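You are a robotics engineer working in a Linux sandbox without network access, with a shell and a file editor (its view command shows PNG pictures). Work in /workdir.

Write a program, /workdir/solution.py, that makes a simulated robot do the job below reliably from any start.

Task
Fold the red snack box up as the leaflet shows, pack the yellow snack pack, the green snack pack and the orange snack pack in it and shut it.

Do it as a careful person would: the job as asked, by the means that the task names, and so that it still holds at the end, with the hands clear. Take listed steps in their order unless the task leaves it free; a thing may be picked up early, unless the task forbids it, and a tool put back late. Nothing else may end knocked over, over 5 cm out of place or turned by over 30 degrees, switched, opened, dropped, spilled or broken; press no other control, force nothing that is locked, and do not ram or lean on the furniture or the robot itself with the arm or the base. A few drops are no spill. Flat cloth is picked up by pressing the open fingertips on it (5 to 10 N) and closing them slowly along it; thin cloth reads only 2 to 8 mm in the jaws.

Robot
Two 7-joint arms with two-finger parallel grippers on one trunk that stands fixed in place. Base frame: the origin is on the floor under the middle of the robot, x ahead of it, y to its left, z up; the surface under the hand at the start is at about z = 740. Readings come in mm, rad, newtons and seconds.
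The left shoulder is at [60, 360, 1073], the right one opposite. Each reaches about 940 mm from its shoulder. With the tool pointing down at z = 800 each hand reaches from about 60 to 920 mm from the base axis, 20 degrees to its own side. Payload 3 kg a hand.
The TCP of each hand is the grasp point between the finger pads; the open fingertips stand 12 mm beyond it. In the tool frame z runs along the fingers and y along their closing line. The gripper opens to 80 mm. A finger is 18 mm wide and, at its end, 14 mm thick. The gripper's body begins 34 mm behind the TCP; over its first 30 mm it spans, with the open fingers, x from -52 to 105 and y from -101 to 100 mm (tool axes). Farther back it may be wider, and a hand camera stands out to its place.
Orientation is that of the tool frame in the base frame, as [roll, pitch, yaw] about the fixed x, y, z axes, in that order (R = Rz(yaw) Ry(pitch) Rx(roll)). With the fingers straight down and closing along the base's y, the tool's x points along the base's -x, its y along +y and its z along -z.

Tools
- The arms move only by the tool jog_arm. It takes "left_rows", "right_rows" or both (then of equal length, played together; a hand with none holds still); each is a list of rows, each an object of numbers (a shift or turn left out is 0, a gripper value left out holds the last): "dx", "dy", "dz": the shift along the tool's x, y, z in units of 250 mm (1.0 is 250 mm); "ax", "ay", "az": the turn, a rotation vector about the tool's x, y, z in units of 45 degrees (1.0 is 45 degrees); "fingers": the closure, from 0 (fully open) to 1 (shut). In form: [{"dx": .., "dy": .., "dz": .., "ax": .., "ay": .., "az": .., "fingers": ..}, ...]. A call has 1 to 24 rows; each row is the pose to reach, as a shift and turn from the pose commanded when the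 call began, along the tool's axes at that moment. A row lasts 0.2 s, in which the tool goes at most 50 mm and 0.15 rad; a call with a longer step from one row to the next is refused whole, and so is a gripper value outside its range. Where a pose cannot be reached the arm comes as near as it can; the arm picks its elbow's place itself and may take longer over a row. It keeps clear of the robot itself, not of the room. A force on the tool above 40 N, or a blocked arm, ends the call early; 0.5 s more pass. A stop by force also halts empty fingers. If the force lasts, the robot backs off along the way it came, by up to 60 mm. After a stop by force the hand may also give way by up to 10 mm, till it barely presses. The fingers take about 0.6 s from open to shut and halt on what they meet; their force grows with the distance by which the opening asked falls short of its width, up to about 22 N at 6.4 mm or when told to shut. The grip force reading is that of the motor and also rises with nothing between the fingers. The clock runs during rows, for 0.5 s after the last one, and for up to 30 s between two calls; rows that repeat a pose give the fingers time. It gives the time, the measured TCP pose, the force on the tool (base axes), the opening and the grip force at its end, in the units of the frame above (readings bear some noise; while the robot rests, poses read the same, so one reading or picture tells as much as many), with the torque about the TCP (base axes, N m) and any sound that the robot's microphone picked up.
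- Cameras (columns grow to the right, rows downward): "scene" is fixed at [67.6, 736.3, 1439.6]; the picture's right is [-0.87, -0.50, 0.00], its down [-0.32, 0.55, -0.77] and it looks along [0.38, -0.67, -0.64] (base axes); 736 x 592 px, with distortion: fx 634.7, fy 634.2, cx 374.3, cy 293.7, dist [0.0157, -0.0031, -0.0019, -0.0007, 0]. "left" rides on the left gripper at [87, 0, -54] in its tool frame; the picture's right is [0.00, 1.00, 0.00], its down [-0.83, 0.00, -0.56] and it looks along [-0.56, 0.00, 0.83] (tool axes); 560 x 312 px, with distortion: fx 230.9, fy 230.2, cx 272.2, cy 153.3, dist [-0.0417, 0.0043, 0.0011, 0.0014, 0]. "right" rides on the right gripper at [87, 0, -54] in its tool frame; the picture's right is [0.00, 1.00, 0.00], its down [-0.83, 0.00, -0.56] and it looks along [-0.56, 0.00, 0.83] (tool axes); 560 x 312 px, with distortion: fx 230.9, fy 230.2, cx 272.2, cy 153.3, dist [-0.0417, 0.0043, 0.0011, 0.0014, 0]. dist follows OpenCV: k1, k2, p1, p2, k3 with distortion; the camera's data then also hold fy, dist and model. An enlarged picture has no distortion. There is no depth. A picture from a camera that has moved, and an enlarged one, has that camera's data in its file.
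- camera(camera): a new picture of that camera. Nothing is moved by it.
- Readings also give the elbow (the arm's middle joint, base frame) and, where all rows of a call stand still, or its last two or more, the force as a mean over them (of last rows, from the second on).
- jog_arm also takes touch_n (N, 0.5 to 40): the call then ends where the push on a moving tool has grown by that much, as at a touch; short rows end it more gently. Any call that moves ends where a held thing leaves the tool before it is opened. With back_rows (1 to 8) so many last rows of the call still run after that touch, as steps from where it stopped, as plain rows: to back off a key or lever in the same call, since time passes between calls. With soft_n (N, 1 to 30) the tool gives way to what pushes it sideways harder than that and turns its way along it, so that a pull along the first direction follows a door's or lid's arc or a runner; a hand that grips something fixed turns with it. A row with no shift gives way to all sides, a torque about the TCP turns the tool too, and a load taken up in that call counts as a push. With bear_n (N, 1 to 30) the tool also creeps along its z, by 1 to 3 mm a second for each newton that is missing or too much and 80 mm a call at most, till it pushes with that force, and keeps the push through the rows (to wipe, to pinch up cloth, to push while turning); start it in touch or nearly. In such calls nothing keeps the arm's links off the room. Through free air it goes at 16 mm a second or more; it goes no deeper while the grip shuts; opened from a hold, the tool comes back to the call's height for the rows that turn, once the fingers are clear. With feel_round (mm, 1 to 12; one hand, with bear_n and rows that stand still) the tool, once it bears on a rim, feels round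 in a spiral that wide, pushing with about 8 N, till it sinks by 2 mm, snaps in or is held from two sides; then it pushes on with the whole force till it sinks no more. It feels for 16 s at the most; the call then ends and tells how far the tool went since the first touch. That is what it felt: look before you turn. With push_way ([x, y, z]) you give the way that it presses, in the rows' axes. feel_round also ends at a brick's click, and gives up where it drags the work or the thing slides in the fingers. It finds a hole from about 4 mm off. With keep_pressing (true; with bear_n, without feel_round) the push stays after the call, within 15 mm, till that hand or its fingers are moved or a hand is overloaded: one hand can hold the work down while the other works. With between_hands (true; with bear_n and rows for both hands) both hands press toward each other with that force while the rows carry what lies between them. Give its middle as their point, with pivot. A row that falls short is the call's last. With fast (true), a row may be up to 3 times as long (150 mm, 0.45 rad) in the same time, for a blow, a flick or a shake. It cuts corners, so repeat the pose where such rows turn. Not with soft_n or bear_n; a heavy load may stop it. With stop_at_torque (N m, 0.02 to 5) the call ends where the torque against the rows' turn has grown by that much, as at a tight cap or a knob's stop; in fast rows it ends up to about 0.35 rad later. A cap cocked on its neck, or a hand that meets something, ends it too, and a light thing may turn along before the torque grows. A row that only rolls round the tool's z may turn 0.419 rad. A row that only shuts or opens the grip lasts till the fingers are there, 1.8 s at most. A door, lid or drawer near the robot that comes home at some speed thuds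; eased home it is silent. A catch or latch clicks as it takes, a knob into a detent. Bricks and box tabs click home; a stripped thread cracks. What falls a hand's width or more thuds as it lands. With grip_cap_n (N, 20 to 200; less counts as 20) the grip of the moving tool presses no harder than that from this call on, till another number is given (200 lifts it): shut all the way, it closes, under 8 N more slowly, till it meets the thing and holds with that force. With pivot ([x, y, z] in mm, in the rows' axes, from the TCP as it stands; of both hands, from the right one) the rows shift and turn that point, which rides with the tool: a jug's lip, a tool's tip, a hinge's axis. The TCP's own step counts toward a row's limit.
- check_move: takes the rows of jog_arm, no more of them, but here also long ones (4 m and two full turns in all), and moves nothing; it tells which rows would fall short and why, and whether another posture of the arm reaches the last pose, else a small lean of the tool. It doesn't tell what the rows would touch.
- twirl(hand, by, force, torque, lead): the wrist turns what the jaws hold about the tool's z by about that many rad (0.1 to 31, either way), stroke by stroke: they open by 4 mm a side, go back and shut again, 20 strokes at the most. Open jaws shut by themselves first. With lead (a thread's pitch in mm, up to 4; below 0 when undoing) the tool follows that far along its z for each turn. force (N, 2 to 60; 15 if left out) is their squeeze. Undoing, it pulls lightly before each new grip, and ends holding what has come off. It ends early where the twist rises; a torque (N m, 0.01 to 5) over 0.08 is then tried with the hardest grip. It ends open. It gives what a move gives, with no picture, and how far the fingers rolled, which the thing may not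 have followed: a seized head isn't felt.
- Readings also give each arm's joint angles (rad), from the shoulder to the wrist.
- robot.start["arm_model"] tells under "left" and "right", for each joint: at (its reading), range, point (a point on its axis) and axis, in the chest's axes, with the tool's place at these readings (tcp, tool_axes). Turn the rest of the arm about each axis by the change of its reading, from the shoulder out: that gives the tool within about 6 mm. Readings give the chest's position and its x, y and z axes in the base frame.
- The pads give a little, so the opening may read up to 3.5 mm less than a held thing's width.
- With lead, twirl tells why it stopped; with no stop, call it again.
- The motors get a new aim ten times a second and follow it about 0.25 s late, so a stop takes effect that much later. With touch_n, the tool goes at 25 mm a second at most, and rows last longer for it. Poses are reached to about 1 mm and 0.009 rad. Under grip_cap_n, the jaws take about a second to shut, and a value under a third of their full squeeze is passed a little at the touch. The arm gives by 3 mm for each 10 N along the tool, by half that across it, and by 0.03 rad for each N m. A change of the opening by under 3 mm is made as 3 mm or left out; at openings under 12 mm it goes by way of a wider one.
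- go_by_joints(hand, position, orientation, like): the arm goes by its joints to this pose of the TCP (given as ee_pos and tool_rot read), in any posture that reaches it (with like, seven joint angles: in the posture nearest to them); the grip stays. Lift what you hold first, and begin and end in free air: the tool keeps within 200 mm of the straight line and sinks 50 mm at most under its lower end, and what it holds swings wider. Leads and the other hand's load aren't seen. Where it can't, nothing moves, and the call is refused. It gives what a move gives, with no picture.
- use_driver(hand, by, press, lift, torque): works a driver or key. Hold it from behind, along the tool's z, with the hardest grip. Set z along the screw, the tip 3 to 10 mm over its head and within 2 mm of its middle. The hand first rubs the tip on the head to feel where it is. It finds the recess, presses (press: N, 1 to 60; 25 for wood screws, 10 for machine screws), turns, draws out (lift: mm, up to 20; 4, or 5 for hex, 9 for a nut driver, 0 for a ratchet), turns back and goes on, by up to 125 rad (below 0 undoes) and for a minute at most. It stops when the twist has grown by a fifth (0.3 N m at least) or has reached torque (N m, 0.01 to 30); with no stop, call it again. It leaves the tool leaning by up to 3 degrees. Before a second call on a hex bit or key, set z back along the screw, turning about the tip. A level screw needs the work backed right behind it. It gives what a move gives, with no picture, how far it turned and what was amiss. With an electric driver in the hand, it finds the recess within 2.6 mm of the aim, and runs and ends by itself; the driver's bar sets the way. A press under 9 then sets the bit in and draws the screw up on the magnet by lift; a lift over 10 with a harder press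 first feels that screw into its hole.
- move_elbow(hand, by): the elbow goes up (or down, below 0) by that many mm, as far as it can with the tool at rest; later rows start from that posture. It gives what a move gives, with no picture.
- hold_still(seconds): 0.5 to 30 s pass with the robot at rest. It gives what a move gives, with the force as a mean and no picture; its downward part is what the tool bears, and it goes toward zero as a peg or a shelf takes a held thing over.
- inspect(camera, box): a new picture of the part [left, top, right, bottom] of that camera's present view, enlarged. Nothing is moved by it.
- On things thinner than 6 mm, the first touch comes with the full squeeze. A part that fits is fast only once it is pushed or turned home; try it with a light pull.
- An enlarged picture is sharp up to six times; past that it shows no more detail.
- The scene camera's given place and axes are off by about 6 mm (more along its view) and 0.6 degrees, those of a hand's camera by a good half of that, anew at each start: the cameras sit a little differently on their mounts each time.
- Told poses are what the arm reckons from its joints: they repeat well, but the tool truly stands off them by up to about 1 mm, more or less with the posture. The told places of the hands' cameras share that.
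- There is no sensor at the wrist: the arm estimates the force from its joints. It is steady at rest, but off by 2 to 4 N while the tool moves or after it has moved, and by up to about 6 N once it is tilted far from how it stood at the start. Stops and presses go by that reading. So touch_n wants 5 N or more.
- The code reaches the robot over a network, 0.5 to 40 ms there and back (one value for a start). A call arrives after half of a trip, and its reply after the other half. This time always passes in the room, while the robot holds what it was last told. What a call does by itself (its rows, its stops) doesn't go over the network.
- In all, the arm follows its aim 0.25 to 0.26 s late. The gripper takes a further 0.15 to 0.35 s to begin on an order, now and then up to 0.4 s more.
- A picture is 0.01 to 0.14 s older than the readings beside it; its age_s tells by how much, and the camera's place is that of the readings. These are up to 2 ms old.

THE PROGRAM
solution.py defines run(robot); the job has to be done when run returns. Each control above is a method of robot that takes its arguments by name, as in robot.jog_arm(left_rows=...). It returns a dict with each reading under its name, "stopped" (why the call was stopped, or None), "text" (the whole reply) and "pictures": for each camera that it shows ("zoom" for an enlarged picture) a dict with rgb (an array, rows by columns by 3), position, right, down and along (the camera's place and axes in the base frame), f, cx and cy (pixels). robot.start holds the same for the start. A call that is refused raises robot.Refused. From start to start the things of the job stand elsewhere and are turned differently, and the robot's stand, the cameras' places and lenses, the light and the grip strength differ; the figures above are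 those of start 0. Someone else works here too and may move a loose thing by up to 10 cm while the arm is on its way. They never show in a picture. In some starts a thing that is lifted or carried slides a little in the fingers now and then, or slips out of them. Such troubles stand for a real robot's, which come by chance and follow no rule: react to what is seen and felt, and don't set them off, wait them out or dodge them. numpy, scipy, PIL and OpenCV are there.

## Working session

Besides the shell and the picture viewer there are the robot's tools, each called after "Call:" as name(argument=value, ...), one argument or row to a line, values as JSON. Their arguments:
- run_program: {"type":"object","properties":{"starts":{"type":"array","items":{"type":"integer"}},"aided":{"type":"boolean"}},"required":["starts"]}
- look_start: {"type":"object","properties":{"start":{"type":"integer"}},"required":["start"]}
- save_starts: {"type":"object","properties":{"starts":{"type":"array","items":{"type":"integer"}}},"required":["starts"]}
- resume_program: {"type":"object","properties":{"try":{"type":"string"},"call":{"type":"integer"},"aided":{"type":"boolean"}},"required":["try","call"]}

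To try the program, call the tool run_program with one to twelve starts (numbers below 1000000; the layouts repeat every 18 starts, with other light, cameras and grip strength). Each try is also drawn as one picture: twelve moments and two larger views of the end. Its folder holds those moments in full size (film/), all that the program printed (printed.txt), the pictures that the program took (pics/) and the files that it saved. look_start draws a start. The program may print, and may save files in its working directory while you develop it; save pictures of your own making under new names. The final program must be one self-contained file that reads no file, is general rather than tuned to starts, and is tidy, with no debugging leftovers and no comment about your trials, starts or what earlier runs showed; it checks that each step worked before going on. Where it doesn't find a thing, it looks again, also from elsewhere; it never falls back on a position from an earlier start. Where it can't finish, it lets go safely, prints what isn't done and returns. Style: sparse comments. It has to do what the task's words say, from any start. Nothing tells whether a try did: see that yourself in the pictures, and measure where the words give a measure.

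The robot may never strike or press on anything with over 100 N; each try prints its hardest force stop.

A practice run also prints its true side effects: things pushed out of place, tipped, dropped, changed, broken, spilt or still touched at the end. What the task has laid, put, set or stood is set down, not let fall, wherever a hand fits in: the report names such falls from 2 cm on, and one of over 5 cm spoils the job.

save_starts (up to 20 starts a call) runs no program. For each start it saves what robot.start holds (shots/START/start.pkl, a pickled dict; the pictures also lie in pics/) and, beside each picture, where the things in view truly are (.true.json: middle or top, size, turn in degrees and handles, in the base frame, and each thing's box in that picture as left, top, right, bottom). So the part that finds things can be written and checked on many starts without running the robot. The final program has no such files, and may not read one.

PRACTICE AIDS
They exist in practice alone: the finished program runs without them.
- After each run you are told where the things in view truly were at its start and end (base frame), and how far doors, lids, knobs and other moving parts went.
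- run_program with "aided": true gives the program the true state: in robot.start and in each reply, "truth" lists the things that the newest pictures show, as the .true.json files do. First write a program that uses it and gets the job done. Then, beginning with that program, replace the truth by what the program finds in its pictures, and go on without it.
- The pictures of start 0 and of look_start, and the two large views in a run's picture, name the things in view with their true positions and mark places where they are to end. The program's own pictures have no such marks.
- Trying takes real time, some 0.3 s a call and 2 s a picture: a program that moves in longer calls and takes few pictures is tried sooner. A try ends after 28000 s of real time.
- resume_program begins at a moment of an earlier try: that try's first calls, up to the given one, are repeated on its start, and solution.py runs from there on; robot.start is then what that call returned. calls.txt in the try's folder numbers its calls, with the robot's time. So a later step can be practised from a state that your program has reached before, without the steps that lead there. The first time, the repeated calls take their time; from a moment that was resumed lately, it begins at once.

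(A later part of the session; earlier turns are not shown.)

Call:
run_program(
  starts=[6,8,11,14],
  aided=true,
)

```text
start 6: the program ran to its end; ended at 1117 s after 543 calls; force stops 0; side effects: none; picture: runs/100_start6/film.png
truly, at the start (base frame, mm): red snack box middle [538.0, 97.0, 753.0], turned 0.0 degrees; yellow snack pack middle [701.0, -179.0, 762.0], turned -23.0 degrees; red snack box inside top [538.0, 99.0, 755.0], turned 0.0 degrees; green snack pack middle [539.0, -196.0, 762.0], turned -92.0 degrees; orange snack pack middle [438.0, -204.0, 762.0], turned 179.0 degrees; red snack box back wall middle [538.0, 213.0, 753.0], turned to -0.0 degrees (shut 90.0, open 0.0); red snack box right back ear middle [649.0, 213.0, 753.0], turned to 0.0 degrees (shut 90.0, open 0.0); red snack box lid middle [537.0, 324.0, 753.0], turned to 0.0 degrees (shut 90.0, open 0.0); red snack box right lid wing middle [638.0, 328.0, 753.0], turned to 0.0 degrees (shut 90.0, open 0.0); red snack box right side middle [649.0, 97.0, 753.0], turned to 0.0 degrees (shut 90.0, open 0.0); order box board middle [538.0, 104.0, 746.0], turned -90.0 degrees; red snack box left back ear middle [427.0, 212.0, 753.0], turned to 0.0 degrees (shut 90.0, open 0.0); red snack box left lid wing middle [436.0, 327.0, 753.0], turned to 0.0 degrees (shut 90.0, open 0.0); order box leaflet middle [839.0, 162.0, 873.0], turned -91.0 degrees; red snack box lid flap middle [537.0, 431.0, 753.0], turned to 0.0 degrees (shut 90.0, open 0.0); red snack box left side middle [427.0, 97.0, 753.0], turned to 0.0 degrees (shut 90.0, open 0.0)
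truly, at the end (base frame, mm): red snack box middle [470.0, -80.0, 753.0], turned -1.0 degrees; red snack box inside top [470.0, -78.0, 755.0], turned -1.0 degrees; red snack box wall top middle [469.0, -169.0, 803.0], turned to 85.3 degrees (shut 90.0, open 0.0); red snack box front wall middle [469.0, -172.0, 778.0], turned to 89.4 degrees (shut 90.0, open 0.0); red snack box inner wall middle [469.0, -165.0, 779.0], turned to 93.9 degrees (shut 90.0, open 0.0); red snack box lid flap middle [469.0, -160.0, 780.0], turned to 86.5 degrees (shut 90.0, open 0.0); red snack box lid middle [470.0, -73.0, 801.0], turned to 93.2 degrees (shut 90.0, open 0.0); red snack box left lid wing middle [389.0, -75.0, 782.0], turned to 91.6 degrees (shut 90.0, open 0.0); red snack box left side middle [384.0, -79.0, 778.0], turned to 91.3 degrees (shut 90.0, open 0.0); red snack box right lid wing middle [552.0, -77.0, 782.0], turned to 89.7 degrees (shut 90.0, open 0.0); red snack box right side middle [557.0, -81.0, 778.0], turned to 90.2 degrees (shut 90.0, open 0.0); red snack box back wall middle [471.0, 13.0, 778.0], turned to 87.5 degrees (shut 90.0, open 0.0)
truly, parts that move: red snack box back wall turns from 90 (shut) to 0 (open) degrees: -0 at the start, -0.8 to 90.5 on the way, 87.5 at the end; red snack box right back ear turns from 90 (shut) to 0 (open) degrees: 0 at the start, -59.3 to 153.1 on the way, 89.4 at the end; red snack box lid turns from 90 (shut) to 0 (open) degrees: 0 at the start, -3.4 to 93.2 on the way, 93.2 at the end; red snack box right lid wing turns from 90 (shut) to 0 (open) degrees: 0 at the start, 0 to 160.9 on the way, 89.7 at the end; red snack box right side turns from 90 (shut) to 0 (open) degrees: 0 at the start, 0 to 154.9 on the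 way, 90.2 at the end; red snack box left back ear turns from 90 (shut) to 0 (open) degrees: 0 at the start, -71.1 to 153.6 on the way, 89.5 at the end; red snack box left lid wing turns from 90 (shut) to 0 (open) degrees: 0 at the start, 0 to 159.5 on the way, 91.6 at the end; red snack box lid flap turns from 90 (shut) to 0 (open) degrees: 0 at the start, 0 to 128.9 on the way, 86.5 at the end
stand the far side up: FZ fold_panel:588 touch:192 row 7/10
turn the ears in: FZ fold_ears:657 fold_ear:633 row 4/27
lock the front wall: FZ fold_front:723 roll_front:684 row 1/9
lock the front wall: FZ seat_front:733 touch:192 row 7/10
push the orange pack home: FZ stow:1258 push_pack:832 row 3/7
stand the far wing up: FZ fold_lengthwise:616 fold_panel:596 row 39/41
end t=1117 box 470,-80,753 y-1 t0 nS=91 fS=90 nFE=90 fFE=90 FW=89 WT=85 IW=94 LID=93 nW=92 fW=90 FL=86 bw~88

start 8: the program ran to its end; ended at 1430 s after 656 calls; force stops 1, the hardest at 48 N; side effects: none; picture: runs/100_start8/film.png
truly, at the start (base frame, mm): red snack box middle [486.0, 159.0, 753.0], turned 0.0 degrees; yellow snack pack middle [577.0, -191.0, 762.0], turned 99.0 degrees; red snack box inside top [486.0, 161.0, 755.0], turned 0.0 degrees; green snack pack middle [487.0, -134.0, 762.0], turned -92.0 degrees; orange snack pack middle [386.0, -69.0, 762.0], turned -175.0 degrees; red snack box right back ear middle [597.0, 275.0, 753.0], turned to 0.0 degrees (shut 90.0, open 0.0); red snack box back wall middle [486.0, 275.0, 753.0], turned to -0.0 degrees (shut 90.0, open 0.0); red snack box right side middle [597.0, 159.0, 753.0], turned to 0.0 degrees (shut 90.0, open 0.0); red snack box right lid wing middle [587.0, 390.0, 753.0], turned to 0.0 degrees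 (shut 90.0, open 0.0); order box board middle [486.0, 166.0, 746.0], turned -90.0 degrees; red snack box lid middle [486.0, 386.0, 753.0], turned to 0.0 degrees (shut 90.0, open 0.0); red snack box left back ear middle [375.0, 275.0, 753.0], turned to 0.0 degrees (shut 90.0, open 0.0); red snack box inner wall middle [487.0, -13.0, 753.0], turned to 0.0 degrees (shut 90.0, open 0.0); red snack box right front ear middle [597.0, 42.0, 753.0], turned to -0.0 degrees (shut 90.0, open 0.0); red snack box left lid wing middle [385.0, 389.0, 753.0], turned to 0.0 degrees (shut 90.0, open 0.0); red snack box left side middle [375.0, 159.0, 753.0], turned to 0.0 degrees (shut 90.0, open 0.0)
truly, at the end (base frame, mm): red snack box middle [461.0, -75.0, 753.0], turned -1.0 degrees; yellow snack pack middle [460.0, -118.0, 765.0], turned 180.0 degrees; red snack box inside top [461.0, -73.0, 755.0], turned -1.0 degrees; green snack pack middle [460.0, -76.0, 765.0], turned 180.0 degrees; orange snack pack middle [461.0, -27.0, 765.0], turned 179.0 degrees; red snack box wall top middle [460.0, -163.0, 803.0], turned to 84.8 degrees (shut 90.0, open 0.0); red snack box front wall middle [460.0, -167.0, 778.0], turned to 89.4 degrees (shut 90.0, open 0.0); red snack box inner wall middle [460.0, -160.0, 779.0], turned to 94.4 degrees (shut 90.0, open 0.0); red snack box left side middle [375.0, -74.0, 778.0], turned to 91.5 degrees (shut 90.0, open 0.0); red snack box lid flap middle [462.0, 14.0, 967.0], turned to 74.6 degrees (shut 90.0, open 0.0); red snack box right side middle [547.0, -76.0, 778.0], turned to 90.8 degrees (shut 90.0, open 0.0); red snack box left lid wing middle [381.0, 23.0, 879.0], turned to 91.0 degrees (shut 90.0, open 0.0); red snack box right lid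 wing middle [542.0, 21.0, 879.0], turned to 95.4 degrees (shut 90.0, open 0.0); red snack box lid middle [463.0, 41.0, 877.0], turned to 45.1 degrees (shut 90.0, open 0.0); order box board middle [487.0, 166.0, 746.0], turned -90.0 degrees; red snack box left back ear middle [404.0, 14.0, 777.0], turned to 89.4 degrees (shut 90.0, open 0.0)
truly, parts that move: red snack box right back ear turns from 90 (shut) to 0 (open) degrees: 0 at the start, -60.4 to 152.8 on the way, 88.8 at the end; red snack box back wall turns from 90 (shut) to 0 (open) degrees: -0 at the start, -0.2 to 90.5 on the way, 68.7 at the end; red snack box right side turns from 90 (shut) to 0 (open) degrees: 0 at the start, 0 to 155.2 on the way, 90.8 at the end; red snack box right lid wing turns from 90 (shut) to 0 (open) degrees: 0 at the start, 0 to 164.7 on the way, 95.4 at the end; red snack box lid turns from 90 (shut) to 0 (open) degrees: 0 at the start, -1.5 to 81.4 on the way, 45.1 at the end; red snack box left back ear turns from 90 (shut) to 0 (open) degrees: 0 at the start, -72.6 to 153.4 on the way, 89.4 at the end; red snack box inner wall turns from 90 (shut) to 0 (open) degrees: 0 at the start, -0.5 to 101.6 on the way, 94.4 at the end; red snack box right front ear turns from 90 (shut) to 0 (open) degrees: -0 at the start, -52.6 to 154.8 on the way, 89.6 at the end
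stand the near side up: FZ fold_lengthwise:616 fold_panel:595 row 2/11
stand the far side up: FZ fold_lengthwise:616 fold_panel:595 row 1/11
turn the ears in: FZ fold_ear:632 grip:183 row 2/3
turn the ears in: FZ land:538 touch:192 row 7/16
lock the front wall: FZ fold_front:723 roll_front:688 row 1/4
fold the back wall: FZ fold_back:883 pinch_front:747 row 2/3
stand the far wing up: FZ fold_lengthwise:616 fold_panel:596 row 6/41
   ! t=1140.4 stopped in row 3 (right hand): the force on the tool passed its limit at 48 N  L[ 0.4 -0.3  0.6] R[ 0.4  0.  -1.3]
shut the lid: FZ close:1319 close_lid:979 row 7/7
Stopped: the box is not to be made out. Not done: shut the lid.
end t=1430 box 461,-75,753 y-1 t0 nS=92 fS=91 nFE=90 fFE=90 FW=89 WT=85 IW=94 LID=45 nW=91 fW=95 FL=75 bw~50

start 11: the program ran to its end; ended at 682 s after 318 calls; force stops 0; side effects: none; picture: runs/100_start11/film.png
truly, at the start (base frame, mm): red snack box middle [445.0, 163.0, 753.0], turned 0.0 degrees; yellow snack pack middle [532.0, -175.0, 762.0], turned 108.0 degrees; red snack box inside top [445.0, 165.0, 755.0], turned 0.0 degrees; green snack pack middle [445.0, -130.0, 762.0], turned -92.0 degrees; orange snack pack middle [339.0, -179.0, 762.0], turned 33.0 degrees; red snack box back wall middle [445.0, 280.0, 753.0], turned to -0.0 degrees (shut 90.0, open 0.0); order box board middle [445.0, 170.0, 746.0], turned -90.0 degrees; red snack box right back ear middle [556.0, 279.0, 753.0], turned to 0.0 degrees (shut 90.0, open 0.0); red snack box right side middle [556.0, 164.0, 753.0], turned to 0.0 degrees (shut 90.0, open 0.0); red snack box left back ear middle [334.0, 279.0, 753.0], turned to 0.0 degrees (shut 90.0, open 0.0); red snack box left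 side middle [334.0, 163.0, 753.0], turned to 0.0 degrees (shut 90.0, open 0.0); red snack box lid middle [445.0, 391.0, 753.0], turned to 0.0 degrees (shut 90.0, open 0.0); red snack box front wall middle [445.0, 47.0, 753.0], turned to -0.0 degrees (shut 90.0, open 0.0); red snack box right lid wing middle [546.0, 394.0, 753.0], turned to 0.0 degrees (shut 90.0, open 0.0); red snack box right front ear middle [556.0, 46.0, 753.0], turned to -0.0 degrees (shut 90.0, open 0.0); red snack box wall top middle [445.0, 19.0, 753.0], turned to -0.0 degrees (shut 90.0, open 0.0)
truly, at the end (base frame, mm): red snack box middle [392.0, 152.0, 753.0], turned 0.0 degrees; yellow snack pack middle [532.0, -175.0, 762.0], turned 108.0 degrees; red snack box inside top [392.0, 153.0, 755.0], turned 0.0 degrees; green snack pack middle [445.0, -130.0, 762.0], turned -92.0 degrees; orange snack pack middle [339.0, -179.0, 762.0], turned 33.0 degrees; red snack box lid flap middle [393.0, 441.0, 893.0], turned to 1.3 degrees (shut 90.0, open 0.0); red snack box lid middle [393.0, 355.0, 831.0], turned to 1.3 degrees (shut 90.0, open 0.0); red snack box right lid wing middle [494.0, 357.0, 833.0], turned to 0.2 degrees (shut 90.0, open 0.0); red snack box left lid wing middle [292.0, 358.0, 833.0], turned to 0.2 degrees (shut 90.0, open 0.0); red snack box back wall middle [393.0, 264.0, 767.0], turned to 33.9 degrees (shut 90.0, open 0.0); red snack box right back ear middle [451.0, 240.0, 778.0], turned to 89.2 degrees (shut 90.0, open 0.0); red snack box left back ear middle [334.0, 241.0, 778.0], turned to 88.7 degrees (shut 90.0, open 0.0); red snack box right side middle [479.0, 152.0, 778.0], turned to 90.2 degrees (shut 90.0, open 0.0); order box board middle [445.0, 170.0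, 746.0], turned -90.0 degrees; red snack box left side middle [306.0, 152.0, 778.0], turned to 90.2 degrees (shut 90.0, open 0.0)
truly, parts that move: red snack box back wall turns from 90 (shut) to 0 (open) degrees: -0 at the start, -0.7 to 33.9 on the way, 33.9 at the end; red snack box right back ear turns from 90 (shut) to 0 (open) degrees: 0 at the start, -59.7 to 153 on the way, 89.2 at the end; red snack box right side turns from 90 (shut) to 0 (open) degrees: 0 at the start, 0 to 155 on the way, 90.2 at the end; red snack box left back ear turns from 90 (shut) to 0 (open) degrees: 0 at the start, -72.2 to 153 on the way, 88.7 at the end; red snack box left side turns from 90 (shut) to 0 (open) degrees: 0 at the start, 0 to 158.9 on the way, 90.2 at the end; red snack box lid turns from 90 (shut) to 0 (open) degrees: 0 at the start, -1.3 to 15.4 on the way, 1.3 at the end; red snack box front wall turns from 90 (shut) to 0 (open) degrees: -0 at the start, -1.8 to 91.5 on the way, 89.4 at the end; red snack box right lid wing turns from 90 (shut) to 0 (open) degrees: 0 at the start, 0 to 0.2 on the way, 0.2 at the end
stand the near side up: FZ hold:545 bear:195 row 3/5
stand the far side up: FZ fold_lengthwise:616 fold_panel:600 row 8/13
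turn the ears in: FZ fold_ears:657 fold_ear:635 row 2/10
lock the front wall: FZ fold_front:724 tuck_front:697 row 2/2
lock the front wall: FZ fold_front:724 tuck_front:697 row 2/2
Stopped: the box is not to be made out. Not done: fold the back wall, pack the snacks, fold the wings and the flap, shut the lid.
end t=682 box 392,152,753 y0 t0 nS=90 fS=90 nBE=89 fBE=89 BW=34 LID=1 nW=0 fW=0 FL=1

start 14: the program ran to its end; ended at 1118 s after 541 calls; force stops 1, the hardest at 40 N; side effects: none; picture: runs/100_start14/film.png
truly, at the start (base frame, mm): red snack box middle [445.0, 163.0, 753.0], turned 0.0 degrees; yellow snack pack middle [536.0, -147.0, 762.0], turned 79.0 degrees; red snack box inside top [445.0, 165.0, 755.0], turned 0.0 degrees; green snack pack middle [458.0, -106.0, 762.0], turned -82.0 degrees; orange snack pack middle [310.0, -93.0, 762.0], turned 71.0 degrees; red snack box back wall middle [445.0, 280.0, 753.0], turned to -0.0 degrees (shut 90.0, open 0.0); red snack box right back ear middle [556.0, 279.0, 753.0], turned to 0.0 degrees (shut 90.0, open 0.0); red snack box lid middle [445.0, 391.0, 753.0], turned to 0.0 degrees (shut 90.0, open 0.0); red snack box left back ear middle [334.0, 279.0, 753.0], turned to 0.0 degrees (shut 90.0, open 0.0); order box board middle [445.0, 170.0, 746.0], turned -90.0 degrees; red snack box right lid wing middle [546.0, 394.0, 753.0], turned to 0.0 degrees (shut 90.0, open 0.0); red snack box right side middle [556.0, 163.0, 753.0], turned to 0.0 degrees (shut 90.0, open 0.0); red snack box left lid wing middle [344.0, 394.0, 753.0], turned to 0.0 degrees (shut 90.0, open 0.0); red snack box left side middle [334.0, 163.0, 753.0], turned to 0.0 degrees (shut 90.0,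 open 0.0); red snack box inner wall middle [445.0, -8.0, 753.0], turned to 0.0 degrees (shut 90.0, open 0.0); red snack box lid flap middle [445.0, 497.0, 753.0], turned to 0.0 degrees (shut 90.0, open 0.0)
truly, at the end (base frame, mm): red snack box middle [456.0, -81.0, 753.0], turned -1.0 degrees; red snack box inside top [456.0, -80.0, 755.0], turned -1.0 degrees; red snack box wall top middle [455.0, -170.0, 803.0], turned to 84.8 degrees (shut 90.0, open 0.0); red snack box front wall middle [455.0, -173.0, 778.0], turned to 89.4 degrees (shut 90.0, open 0.0); red snack box inner wall middle [455.0, -166.0, 779.0], turned to 94.4 degrees (shut 90.0, open 0.0); red snack box left front ear middle [398.0, -169.0, 777.0], turned to 89.6 degrees (shut 90.0, open 0.0); red snack box lid flap middle [455.0, -162.0, 776.0], turned to 86.1 degrees (shut 90.0, open 0.0); red snack box lid middle [456.0, -75.0, 799.0], turned to 93.8 degrees (shut 90.0, open 0.0); red snack box left side middle [370.0, -80.0, 778.0], turned to 91.4 degrees (shut 90.0, open 0.0); red snack box left lid wing middle [374.0, -76.0, 780.0], turned to 89.5 degrees (shut 90.0, open 0.0); red snack box right side middle [543.0, -83.0, 778.0], turned to 90.6 degrees (shut 90.0, open 0.0); red snack box right lid wing middle [538.0, -79.0, 780.0], turned to 91.4 degrees (shut 90.0, open 0.0); order box board middle [445.0, 170.0, 746.0], turned -90.0 degrees; red snack box back wall middle [458.0, 11.0, 778.0], turned to 88.4 degrees (shut 90.0, open 0.0)
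truly, parts that move: red snack box back wall turns from 90 (shut) to 0 (open) degrees: -0 at the start, -0.9 to 90.5 on the way, 88.4 at the end; red snack box right back ear turns from 90 (shut) to 0 (open) degrees: 0 at the start, -60 to 153.1 on the way, 89.5 at the end; red snack box lid turns from 90 (shut) to 0 (open) degrees: 0 at the start, -3.2 to 93.8 on the way, 93.8 at the end; red snack box left back ear turns from 90 (shut) to 0 (open) degrees: 0 at the start, -72 to 153.6 on the way, 89.5 at the end; red snack box right lid wing turns from 90 (shut) to 0 (open) degrees: 0 at the start, 0 to 162.5 on the way, 91.4 at the end; red snack box right side turns from 90 (shut) to 0 (open) degrees: 0 at the start, 0 to 155.1 on the way, 90.6 at the end; red snack box left lid wing turns from 90 (shut) to 0 (open) degrees: 0 at the start, 0 to 159.8 on the way, 89.5 at the end; red snack box left side turns from 90 (shut) to 0 (open) degrees: 0 at the start, 0 to 158.9 on the way, 91.4 at the end
stand the near side up: FZ fold_lengthwise:616 fold_panel:587 row 3/4
draw the tray into reach: FZ draw_tray:761 free_front:754 row 3/5
push the yellow pack home: FZ stow:1258 push_pack:834 row 5/11
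pack the orange pack: FZ carry_pack:822 grip:183 row 3/3
stand the near wing up: FZ fold_panel:588 touch:192 row 4/10
   ! t=936.1 stopped in row 9 (left hand): the force on the tool passed its limit at 40 N  L[ 0.4 -0.4  0.1] R[-1.4  1.   1.9]
shut the lid: FZ close:1319 close_lid:979 row 2/8
end t=1118 box 456,-81,753 y-1 t0 nS=91 fS=91 nFE=90 fFE=90 FW=89 WT=85 IW=94 LID=94 nW=90 fW=91 FL=86 bw~89
```

```bash
cd /workdir/dev && wc -l *.py | tail -50 && cat see.py
```

```text
063: starts 2,3,6,7 shut OK (2: final look failed); 1: box not found at start; 5: push pack out of reach. to fix: see log.txt of 063
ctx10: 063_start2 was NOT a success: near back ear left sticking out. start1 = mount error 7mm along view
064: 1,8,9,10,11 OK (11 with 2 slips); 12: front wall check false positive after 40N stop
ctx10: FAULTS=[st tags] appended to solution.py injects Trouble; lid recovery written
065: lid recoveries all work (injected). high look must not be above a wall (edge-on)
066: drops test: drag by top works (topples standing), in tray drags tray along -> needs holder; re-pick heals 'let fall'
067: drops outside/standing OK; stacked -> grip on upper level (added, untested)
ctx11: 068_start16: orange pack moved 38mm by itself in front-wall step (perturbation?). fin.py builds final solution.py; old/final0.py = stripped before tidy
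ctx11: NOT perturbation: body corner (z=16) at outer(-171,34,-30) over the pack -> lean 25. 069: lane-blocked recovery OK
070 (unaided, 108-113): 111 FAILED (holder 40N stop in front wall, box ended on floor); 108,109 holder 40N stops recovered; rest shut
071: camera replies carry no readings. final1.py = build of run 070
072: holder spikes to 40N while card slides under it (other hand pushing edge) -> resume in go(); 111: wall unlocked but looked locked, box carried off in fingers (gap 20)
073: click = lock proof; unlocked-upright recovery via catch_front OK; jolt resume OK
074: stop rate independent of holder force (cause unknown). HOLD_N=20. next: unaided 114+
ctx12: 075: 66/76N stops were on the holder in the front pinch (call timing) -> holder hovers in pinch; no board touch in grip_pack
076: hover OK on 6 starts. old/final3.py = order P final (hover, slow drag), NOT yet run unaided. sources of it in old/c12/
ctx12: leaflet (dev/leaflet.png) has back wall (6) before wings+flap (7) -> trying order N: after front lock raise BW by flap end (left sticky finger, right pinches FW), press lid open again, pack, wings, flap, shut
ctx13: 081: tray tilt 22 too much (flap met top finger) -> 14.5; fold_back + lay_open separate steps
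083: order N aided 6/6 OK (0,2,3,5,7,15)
084: fold_back faults (in/up/flat) recovered; tray slid 70mm after the mid-arc fault (cause not shown)
final4.py = order N; next unaided 120+
085 (unaided final4, 120-125): 6 shut; 123: 68N stop + green slip; 125: lid -13 on the way
solution.py may be a probe; restore with cp old/final4.py ../solution.py or fin.py
ctx14: final5.py = under waypoints eased + lid holder over board; next unaided 126+
089 (unaided final5, 126-130,143): 126 FAILED (front wall, 60N stop, rim bent backwards), 127 front redo + green slip, 129 40N stop in drag; rest OK
090-093: 126 = right 40N stop at down30 (cause unknown), then catch_front on an UNROLLED inner wall ruined it -> choose recovery by stage; 127 = finger only caught the edge, redo fine
094: roll_front recovers from every stage to down9. 095: edge push >15N slides box under holder -> 78N spike reproduced; keep NEW under path, LOW worse
096-098: catch_front dropped, roll_front(start) recovers all; flap push 3.5; final6.py (not yet run unaided). fz.py = random stop fuzz (append to debug build)
099 fuzz: tries 3 too few; ear at 17deg misread as 115 (099_start13 views 17,19,20); far edge push -> 4.2
    29 fin.py
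   237 fold.py
    20 fz.py
   365 job.py
    44 k1.py
     7 k2.py
     8 k3.py
    14 k4.py
    13 k5.py
     9 k6.py
    15 k7.py
    53 k8.py
    45 k9.py
    11 lay.py
   238 lib.py
   149 lid.py
     6 main.py
    17 mont.py
    16 p1.py
    17 p2.py
     7 p3.py
    74 pack.py
    25 plotlay.py
    25 pr1.py
     6 pr2.py
    29 pr3.py
    13 s1.py
   286 see.py
    11 showlay.py
    26 util.py
     6 v0.py
    27 v1.py
     6 v10.py
    18 v11.py
     4 v12.py
     9 v13.py
     9 v14.py
    19 v15.py
    13 v16.py
    16 v17.py
    29 v2.py
    18 v3.py
    18 v4.py
    15 v5.py
    10 v6.py
     7 v7.py
    10 v8.py
    13 v9.py
    15 vv.py
  2892 total


# ---------------------------------------------------------------- seeing

LENS = vec(87, 0, -54)
FINGER = ((-5, 16), (19, 16), (-5, -40), (40, -40))
FINE = 3
TABLE = 740
BOARD = (340, 760, 12)
SLOT = (52, 84, 1.5)
PACK = (120, 42, 20)
PACKS = ("yellow", "green", "orange")


def mirrored(half):
    return half + [(-u, v) for u, v in half[::-1]]


# name: (parent, a point on the hinge, the way from the hinge, outline when flat)
PANELS = {
    "base": (None, (0, 0), (0, 1), mirrored([(86.5, -91.3), (86.5, 91.8)])),
    "front": ("base", (0, -91.3), (0, -1), mirrored([(87, -140), (87, -91.3)])),
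    "rim": ("front", (0, -140), (0, -1), mirrored([(82.5, -147), (82.5, -140)])),
    "inner": ("rim", (0, -147), (0, -1),
              mirrored([(30, -194), (31, -196.5), (62, -196.5), (63, -194), (80, -194), (82.5, -147)])),
    "back": ("base", (0, 91.8), (0, 1), mirrored([(86, 91.8), (86, 140.8)])),
    "lid": ("back", (0, 140.8), (0, 1), mirrored([(82, 140.8), (82, 313.8)])),
    "flap": ("lid", (0, 313.8), (0, 1), mirrored([(76, 313.8), (65, 353)])),
}
# Panels that there are two of, as they lie at the far end.
TWINS = {
    "side": ("base", (86.5, 0), (1, 0), [(86.5, -90), (135, -90), (135, 90), (86.5, 90)]),
    "front ear": ("side", (0, -88.3), (0, -1), [(89, -148), (123, -148), (132.5, -129), (132.5, -88.3), (89, -88.3)]),
    "back ear": ("side", (0, 88.5), (0, 1), [(89, 144), (123, 144), (132.5, 125), (132.5, 88.5), (89, 88.5)]),
    "wing": ("lid", (82, 0), (1, 0),
             [(82, 147), (89, 148), (97, 153), (105, 162), (113, 175), (122, 192), (122, 290), (82, 307)]),
}
END = {-1: "near", 1: "far"}
PANELS.update({f"{end} {name}": (f"{end} {parent}" if parent in TWINS else parent, *(vec(su, 1) * p for p in shape))
               for su, end in END.items() for name, (parent, *shape) in TWINS.items()})


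def beads(corners, step=5.0):
    """Points along a closed outline, its corners among them."""
    a = np.array(corners, float)
    edges = zip(a, np.roll(a, -1, 0))
    return np.vstack([np.linspace(p, q, int(np.linalg.norm(q - p) / step) + 1, endpoint=False) for p, q in edges])


RIMS = {name: beads(panel[3]) for name, panel in PANELS.items()}


def frame_of(state):
    return Frame((state["x"], state["y"], state["z"]), state["yaw"])


def box_faces(state, eye):
    """The outline, in the room, of the face that each panel turns to the eye."""
    placed = {None: (turn(Z, state["yaw"]), vec(state["x"], state["y"], state["z"] + 1.5))}
    faces = []
    for name, (parent, hinge, way, _) in PANELS.items():
        R, t = placed[parent]
        if state.get(name):
            bent, hinge = turn((way[1], -way[0], 0), state[name]), vec(*hinge, 0)
            R, t = R @ bent, t + R @ (hinge - bent @ hinge)
        placed[name] = R, t
        faces.append(RIMS[name] @ R[:, :2].T + t + 1.5 * R[:, 2] * np.sign((eye - t) @ R[:, 2]))
    return faces


def signed_distance(mask):
    mask = mask.astype(np.uint8)
    depth = cv2.distanceTransform(mask, cv2.DIST_L2, 5) - cv2.distanceTransform(1 - mask, cv2.DIST_L2, 5)
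    return (depth - 0.5 * np.sign(depth)) / FINE


def solid(mask):
    """The mask with its slits and holes filled."""
    disc = cv2.getStructuringElement(cv2.MORPH_ELLIPSE, (4 * FINE + 1,) * 2)
    mask = cv2.morphologyEx(mask.astype(np.uint8), cv2.MORPH_CLOSE, disc)
    return cv2.drawContours(mask, cv2.findContours(mask, cv2.RETR_EXTERNAL, cv2.CHAIN_APPROX_SIMPLE)[0], -1, 1, -1)


def sample(image, px):
    return map_coordinates(image, px.T[::-1], order=1, mode="nearest")


class View:
    """A hand camera's picture; mount is that camera's error (mm and degrees, in its own axes)."""

    def __init__(self, hand, picture, tool, gap, mount):
        self.hand, self.c, self.mount = hand, picture, mount
        self.axes = np.array([picture[k] for k in ("right", "down", "along")], float).T
        rgb = cv2.GaussianBlur(picture["rgb"].astype(np.float32), (0, 0), 0.6)
        self.rgb = cv2.resize(rgb, None, fx=FINE, fy=FINE, interpolation=cv2.INTER_LINEAR)
        self.clear = np.zeros(self.rgb.shape[:2], np.uint8)
        self.clear[3 * FINE:-3 * FINE, 3 * FINE:-3 * FINE] = 1
        for s in (-1, 1):
            finger = np.array([(x, s * (gap / 2 + y), z) for x in (-15, 15) for y, z in FINGER])
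            corners = self.pixels(tool[0] + finger @ tool[1].T, np.zeros(6))
            cv2.fillConvexPoly(self.clear, cv2.convexHull(corners.astype(np.int32)), 0)
        r, g, b = cv2.split(self.rgb)
        self.redness = (r - g - np.abs(g - b)) / (r + 10)
        self.red = solid(self.redness > 0.27)
        self.depth = signed_distance(self.red)

    def eye(self, mount=None):
        mount = self.mount if mount is None else mount
        twist = Rot.from_rotvec(np.radians(mount[3:])).as_matrix()
        return self.c["position"] + self.axes @ mount[:3], self.axes @ twist

    def pixels(self, points, mount=None):
        eye, axes = self.eye(mount)
        p = (points - eye) @ axes
        x, y = np.clip(p[:, :2] / np.maximum(p[:, 2:], 1), -2, 2).T
        k1, k2, p1, p2, k3 = self.c["dist"]
        rr = x * x + y * y
        k = 1 + rr * (k1 + rr * (k2 + rr * k3))
        u = self.c["cx"] + self.c["f"] * (x * k + 2 * p1 * x * y + p2 * (rr + 2 * x * x))
        v = self.c["cy"] + self.c["fy"] * (y * k + 2 * p2 * x * y + p1 * (rr + 2 * y * y))
        return (np.c_[u, v] + 0.5) * FINE - 0.5

    def draw(self, faces, mount=None):
        mask = np.zeros_like(self.clear)
        for face in faces:
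            cv2.fillPoly(mask, [np.round(self.pixels(face, mount) * 16).astype(np.int32)], 1, shift=4)
        return mask

    def mismatch(self, state):
        drawn = self.draw(box_faces(state, self.eye()[0]))
        return np.count_nonzero((drawn ^ self.red) & self.clear)

    def chart(self, image, centre, reach, cell):
        """The image laid on the level square around centre; NaN where that is hidden."""
        s = np.arange(-(reach // cell), reach // cell + 1) * cell
        px = self.pixels(centre + np.stack(np.meshgrid(s, s, [0], indexing="ij"), -1).reshape(-1, 3))
        return np.where(sample(self.clear, px) > 0, sample(image.astype(np.float32), px), np.nan).reshape(len(s), -1)

    def colours(self):
        """Masks of the board and of each pack, told apart by how their colours differ from the board's."""
        hue, rich, bright = cv2.split(cv2.cvtColor(self.rgb / 255, cv2.COLOR_RGB2HSV))
        wood = (hue > 27) & (hue < 45) & (rich > 0.28) & (rich < 0.62)
        hue0, rich0 = (np.median(hue[wood]), np.median(rich[wood])) if wood.mean() > 0.02 else (36, 0.45)
        return {"board": (hue < 65) & (rich > 0.62 * rich0) | (self.red > 0),
                "yellow": (hue > hue0 + 7) & (hue < 66) & (rich > 0.9 * rich0),
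                "green": (hue > 66) & (hue < 150) & (rich > 0.29) & (bright > 0.13),
                "orange": (hue > 13) & (hue < hue0 - 5) & (rich > 1.1 * rich0)}


def aim(target, far, yaw, lean):
    """The pose from which a hand's camera sees the target, clear of the fingers."""
    R = attitude(yaw, lean)
    return target - R @ (LENS + far * vec(-0.44, 0, 0.9)), R, 80


def find_rectangle(chart, centre, cell, size, yaws):
    """The frame of the rectangle that stands out best from its surroundings, and by how much."""
    k = int((np.hypot(*size) / 2 + 15) / cell)
    x, y = np.mgrid[-k:k + 1, -k:k + 1] * cell
    best = -1, None
    for yaw in yaws:
        c, s = cs(yaw)
        out = np.maximum(np.abs(c * x + s * y) - size[0] / 2, np.abs(c * y - s * x) - size[1] / 2)
        inside = np.clip(0.5 - out / cell, 0, 1)
        ring = np.clip(0.5 - (out - 10) / cell, 0, 1) - inside
        score = cv2.filter2D(chart, -1, inside / inside.sum() - ring / ring.sum(), borderType=cv2.BORDER_CONSTANT)
        if score.max() > best[0]:
            at = (np.unravel_index(score.argmax(), score.shape) - vec(*score.shape) // 2) * cell
            best = score.max(), Frame(centre + vec(*at, 0), yaw)
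    return best


def find_board(views, centre):
    charts = np.ma.masked_invalid([view.chart(view.colours()["board"], centre, 640, 4) for view in views])
    return find_rectangle(charts.mean(0).filled(0.5) - 0.5, centre, 4, BOARD[:2], np.arange(-12, 12.1, 0.5))


def areas(mask):
    """For each cell, the size of the patch that it belongs to."""
    _, patches, stats, _ = cv2.connectedComponentsWithStats(mask, connectivity=4)
    return stats[patches, cv2.CC_STAT_AREA]


def bounds(points):
    """The middle, the length and width, and the yaw of the smallest rectangle around level points."""
    a, b, c, _ = cv2.boxPoints(cv2.minAreaRect(points[:, :2].astype(np.float32)))
    short, long = sorted((b - a, c - b), key=np.linalg.norm)
    return (a + c) / 2, np.linalg.norm([long, short], axis=1), np.degrees(np.arctan2(long[1], long[0]))


def find_pack(view, name, centre, reach):
    """The pack's frame, on the level of centre, or None; and how well it is seen: 1 for its whole outline."""
    cell, middle = 1.5, centre + PACK[2] / 2 * Z
    raw = (view.chart(view.colours()[name], middle, reach, cell) > 0.5).astype(np.uint8)
    # Fill in the print, then drop the fringes of edges between other colours, and what is too large.
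    body = cv2.morphologyEx(raw, cv2.MORPH_CLOSE, np.ones((3, 3)))
    body[areas(1 - body) < 3500 / cell ** 2] = 1
    body = cv2.morphologyEx(body, cv2.MORPH_OPEN, np.ones((5, 5)))
    body[areas(body) > 11000 / cell ** 2] = 0
    contrast, rough = find_rectangle((body + (body | raw)) / 2, centre, cell, PACK[:2], range(0, 180, 6))
    if contrast < 0.27:
        return None, 0
    eye = view.eye()[0]
    for mask in (body, cv2.morphologyEx(body | raw, cv2.MORPH_OPEN, np.ones((2, 2)))):
        spots = np.insert((np.argwhere(mask) - len(mask) // 2) * cell + centre[:2], 2, 0, axis=1)
        spots = spots[(np.abs(rough.local(spots)[:, :2]) < (85, 34)).all(1)]
        if len(spots) * cell ** 2 > 2500:
            at, size, yaw = bounds(spots)
            corners = Frame((*at, middle[2]), yaw).world((np.indices((2, 2, 2)).reshape(3, -1).T - 0.5) * PACK)
            cast, due, _ = bounds(eye + (corners - eye) * (middle[2] - eye[2]) / (corners[:, 2:] - eye[2]))
            if (np.abs(size - due) < (9, 7)).all():
                return Frame((*(2 * at - cast), centre[2]), yaw), 1
    return rough, min(contrast, 0.99)


def fit_box(views, state, free, tune=()):
    """Fits the named values of the box's state, and the mounts of the cameras in `tune`, to the red outline.
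    Returns the state and the share of its outline that is really there."""
    state = dict(state)
    mounts = {view.hand: view.mount for view in views}
    x = np.concatenate([[state.get(name, 0.0) for name in free]] + [mounts[h] for h in tune])
    expected = np.concatenate([x[:len(free)], np.zeros(6 * len(tune))])
    leeway = np.concatenate([np.full(len(free), 20), np.tile([4, 4, 4, 0.4, 0.4, 0.4], len(tune))])

    def outline(x):
        state.update(zip(free, x))
        mounts.update(zip(tune, x[len(free):].reshape(-1, 6)))
        return [box_faces(state, view.eye(mounts[view.hand])[0]) for view in views]

    def misses(x, keep):
        off = [sample(view.depth, view.pixels(np.vstack(faces)[k], mounts[view.hand]))
               for view, faces, k in zip(views, outline(x), keep)]
        return np.concatenate(off + [(x - expected) / leeway])

    for scale in (6, 2, 0.7):
        keep = []
        for view, faces in zip(views, outline(x)):
            px = view.pixels(np.vstack(faces), mounts[view.hand])
            drawn = signed_distance(solid(view.draw(faces, mounts[view.hand])))
            keep.append((sample(drawn, px) < 0.45) & (sample(view.clear, px) > 0))
        if sum(k.sum() for k in keep) < 40:
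            return state, 0.0
        x = x - 1 + least_squares(lambda d: misses(x + d - 1, keep), np.ones(len(x)),
                                  diff_step=0.02, loss="cauchy", f_scale=scale, max_nfev=30).x
    share = float(np.mean(np.abs(misses(x, keep)[:-len(x)]) < 2))
    for view in views:
        view.mount[:] = mounts[view.hand]
    return state, share


def search_box(view, state, panels):
    """Rough values for a box that isn't as expected."""
    def middle(mask):
        chart = view.chart(mask, vec(state["x"], state["y"], state["z"]), 520, 4) > 0.5
        sizes = areas(chart.astype(np.uint8)) * chart
        return np.argwhere(sizes == sizes.max()).mean(0) * 4

    for _ in range(3):
        x, y = (state["x"], state["y"]) + middle(view.red) - middle(view.draw(box_faces(state, view.eye()[0])))
        state = {**state, "x": x, "y": y}
    steps = {"yaw": 4, "x": 6, "y": 6, **dict.fromkeys(panels, 16)}
    for shrink in (1, 1, 2, 4):
        for name, step in steps.items():
            tries = [{**state, name: state.get(name, 0) + k * step / shrink} for k in sorted(range(-7, 8), key=abs)]
            costs = np.array([view.mismatch(t) for t in tries])
            state = tries[np.argmax(costs <= 1.03 * costs.min())]
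    return state


def ear_angle(view, state, name):
    """An ear that sticks out shows in the outline; one that stands over red card, by its brown top edge.
    None where the view shows neither."""
    angle = min((90, -30, -45, -15), key=lambda a: view.mismatch({**state, name: a}))
    if angle < 0:
        return angle
    u, v = np.abs(RIMS[name]).T
    top, angles, face = (u > 132) & (v > 97), np.arange(0, 141, 2), list(PANELS).index(name)
    edges = np.array([view.pixels(box_faces({**state, name: a}, view.eye()[0])[face][top]) for a in angles])
    redness = np.array([sample(view.redness, edge).mean() for edge in edges])
    dip = np.minimum(redness[:-10], redness[10:]) - redness[5:-5]
    if "front" in name:
        # The slot in the base is a brown line, too.
        slot = frame_of(state).world([np.sign(vec(*RIMS[name][0], 1)) * SLOT])
        behind = angles[np.linalg.norm(edges - view.pixels(slot), axis=2).min(1).argmin()]
        dip[np.abs(angles[5:-5] - behind) < 9] = 0
    return angles[5 + dip.argmax()] + 3 if dip.max() > 0.06 else None
```

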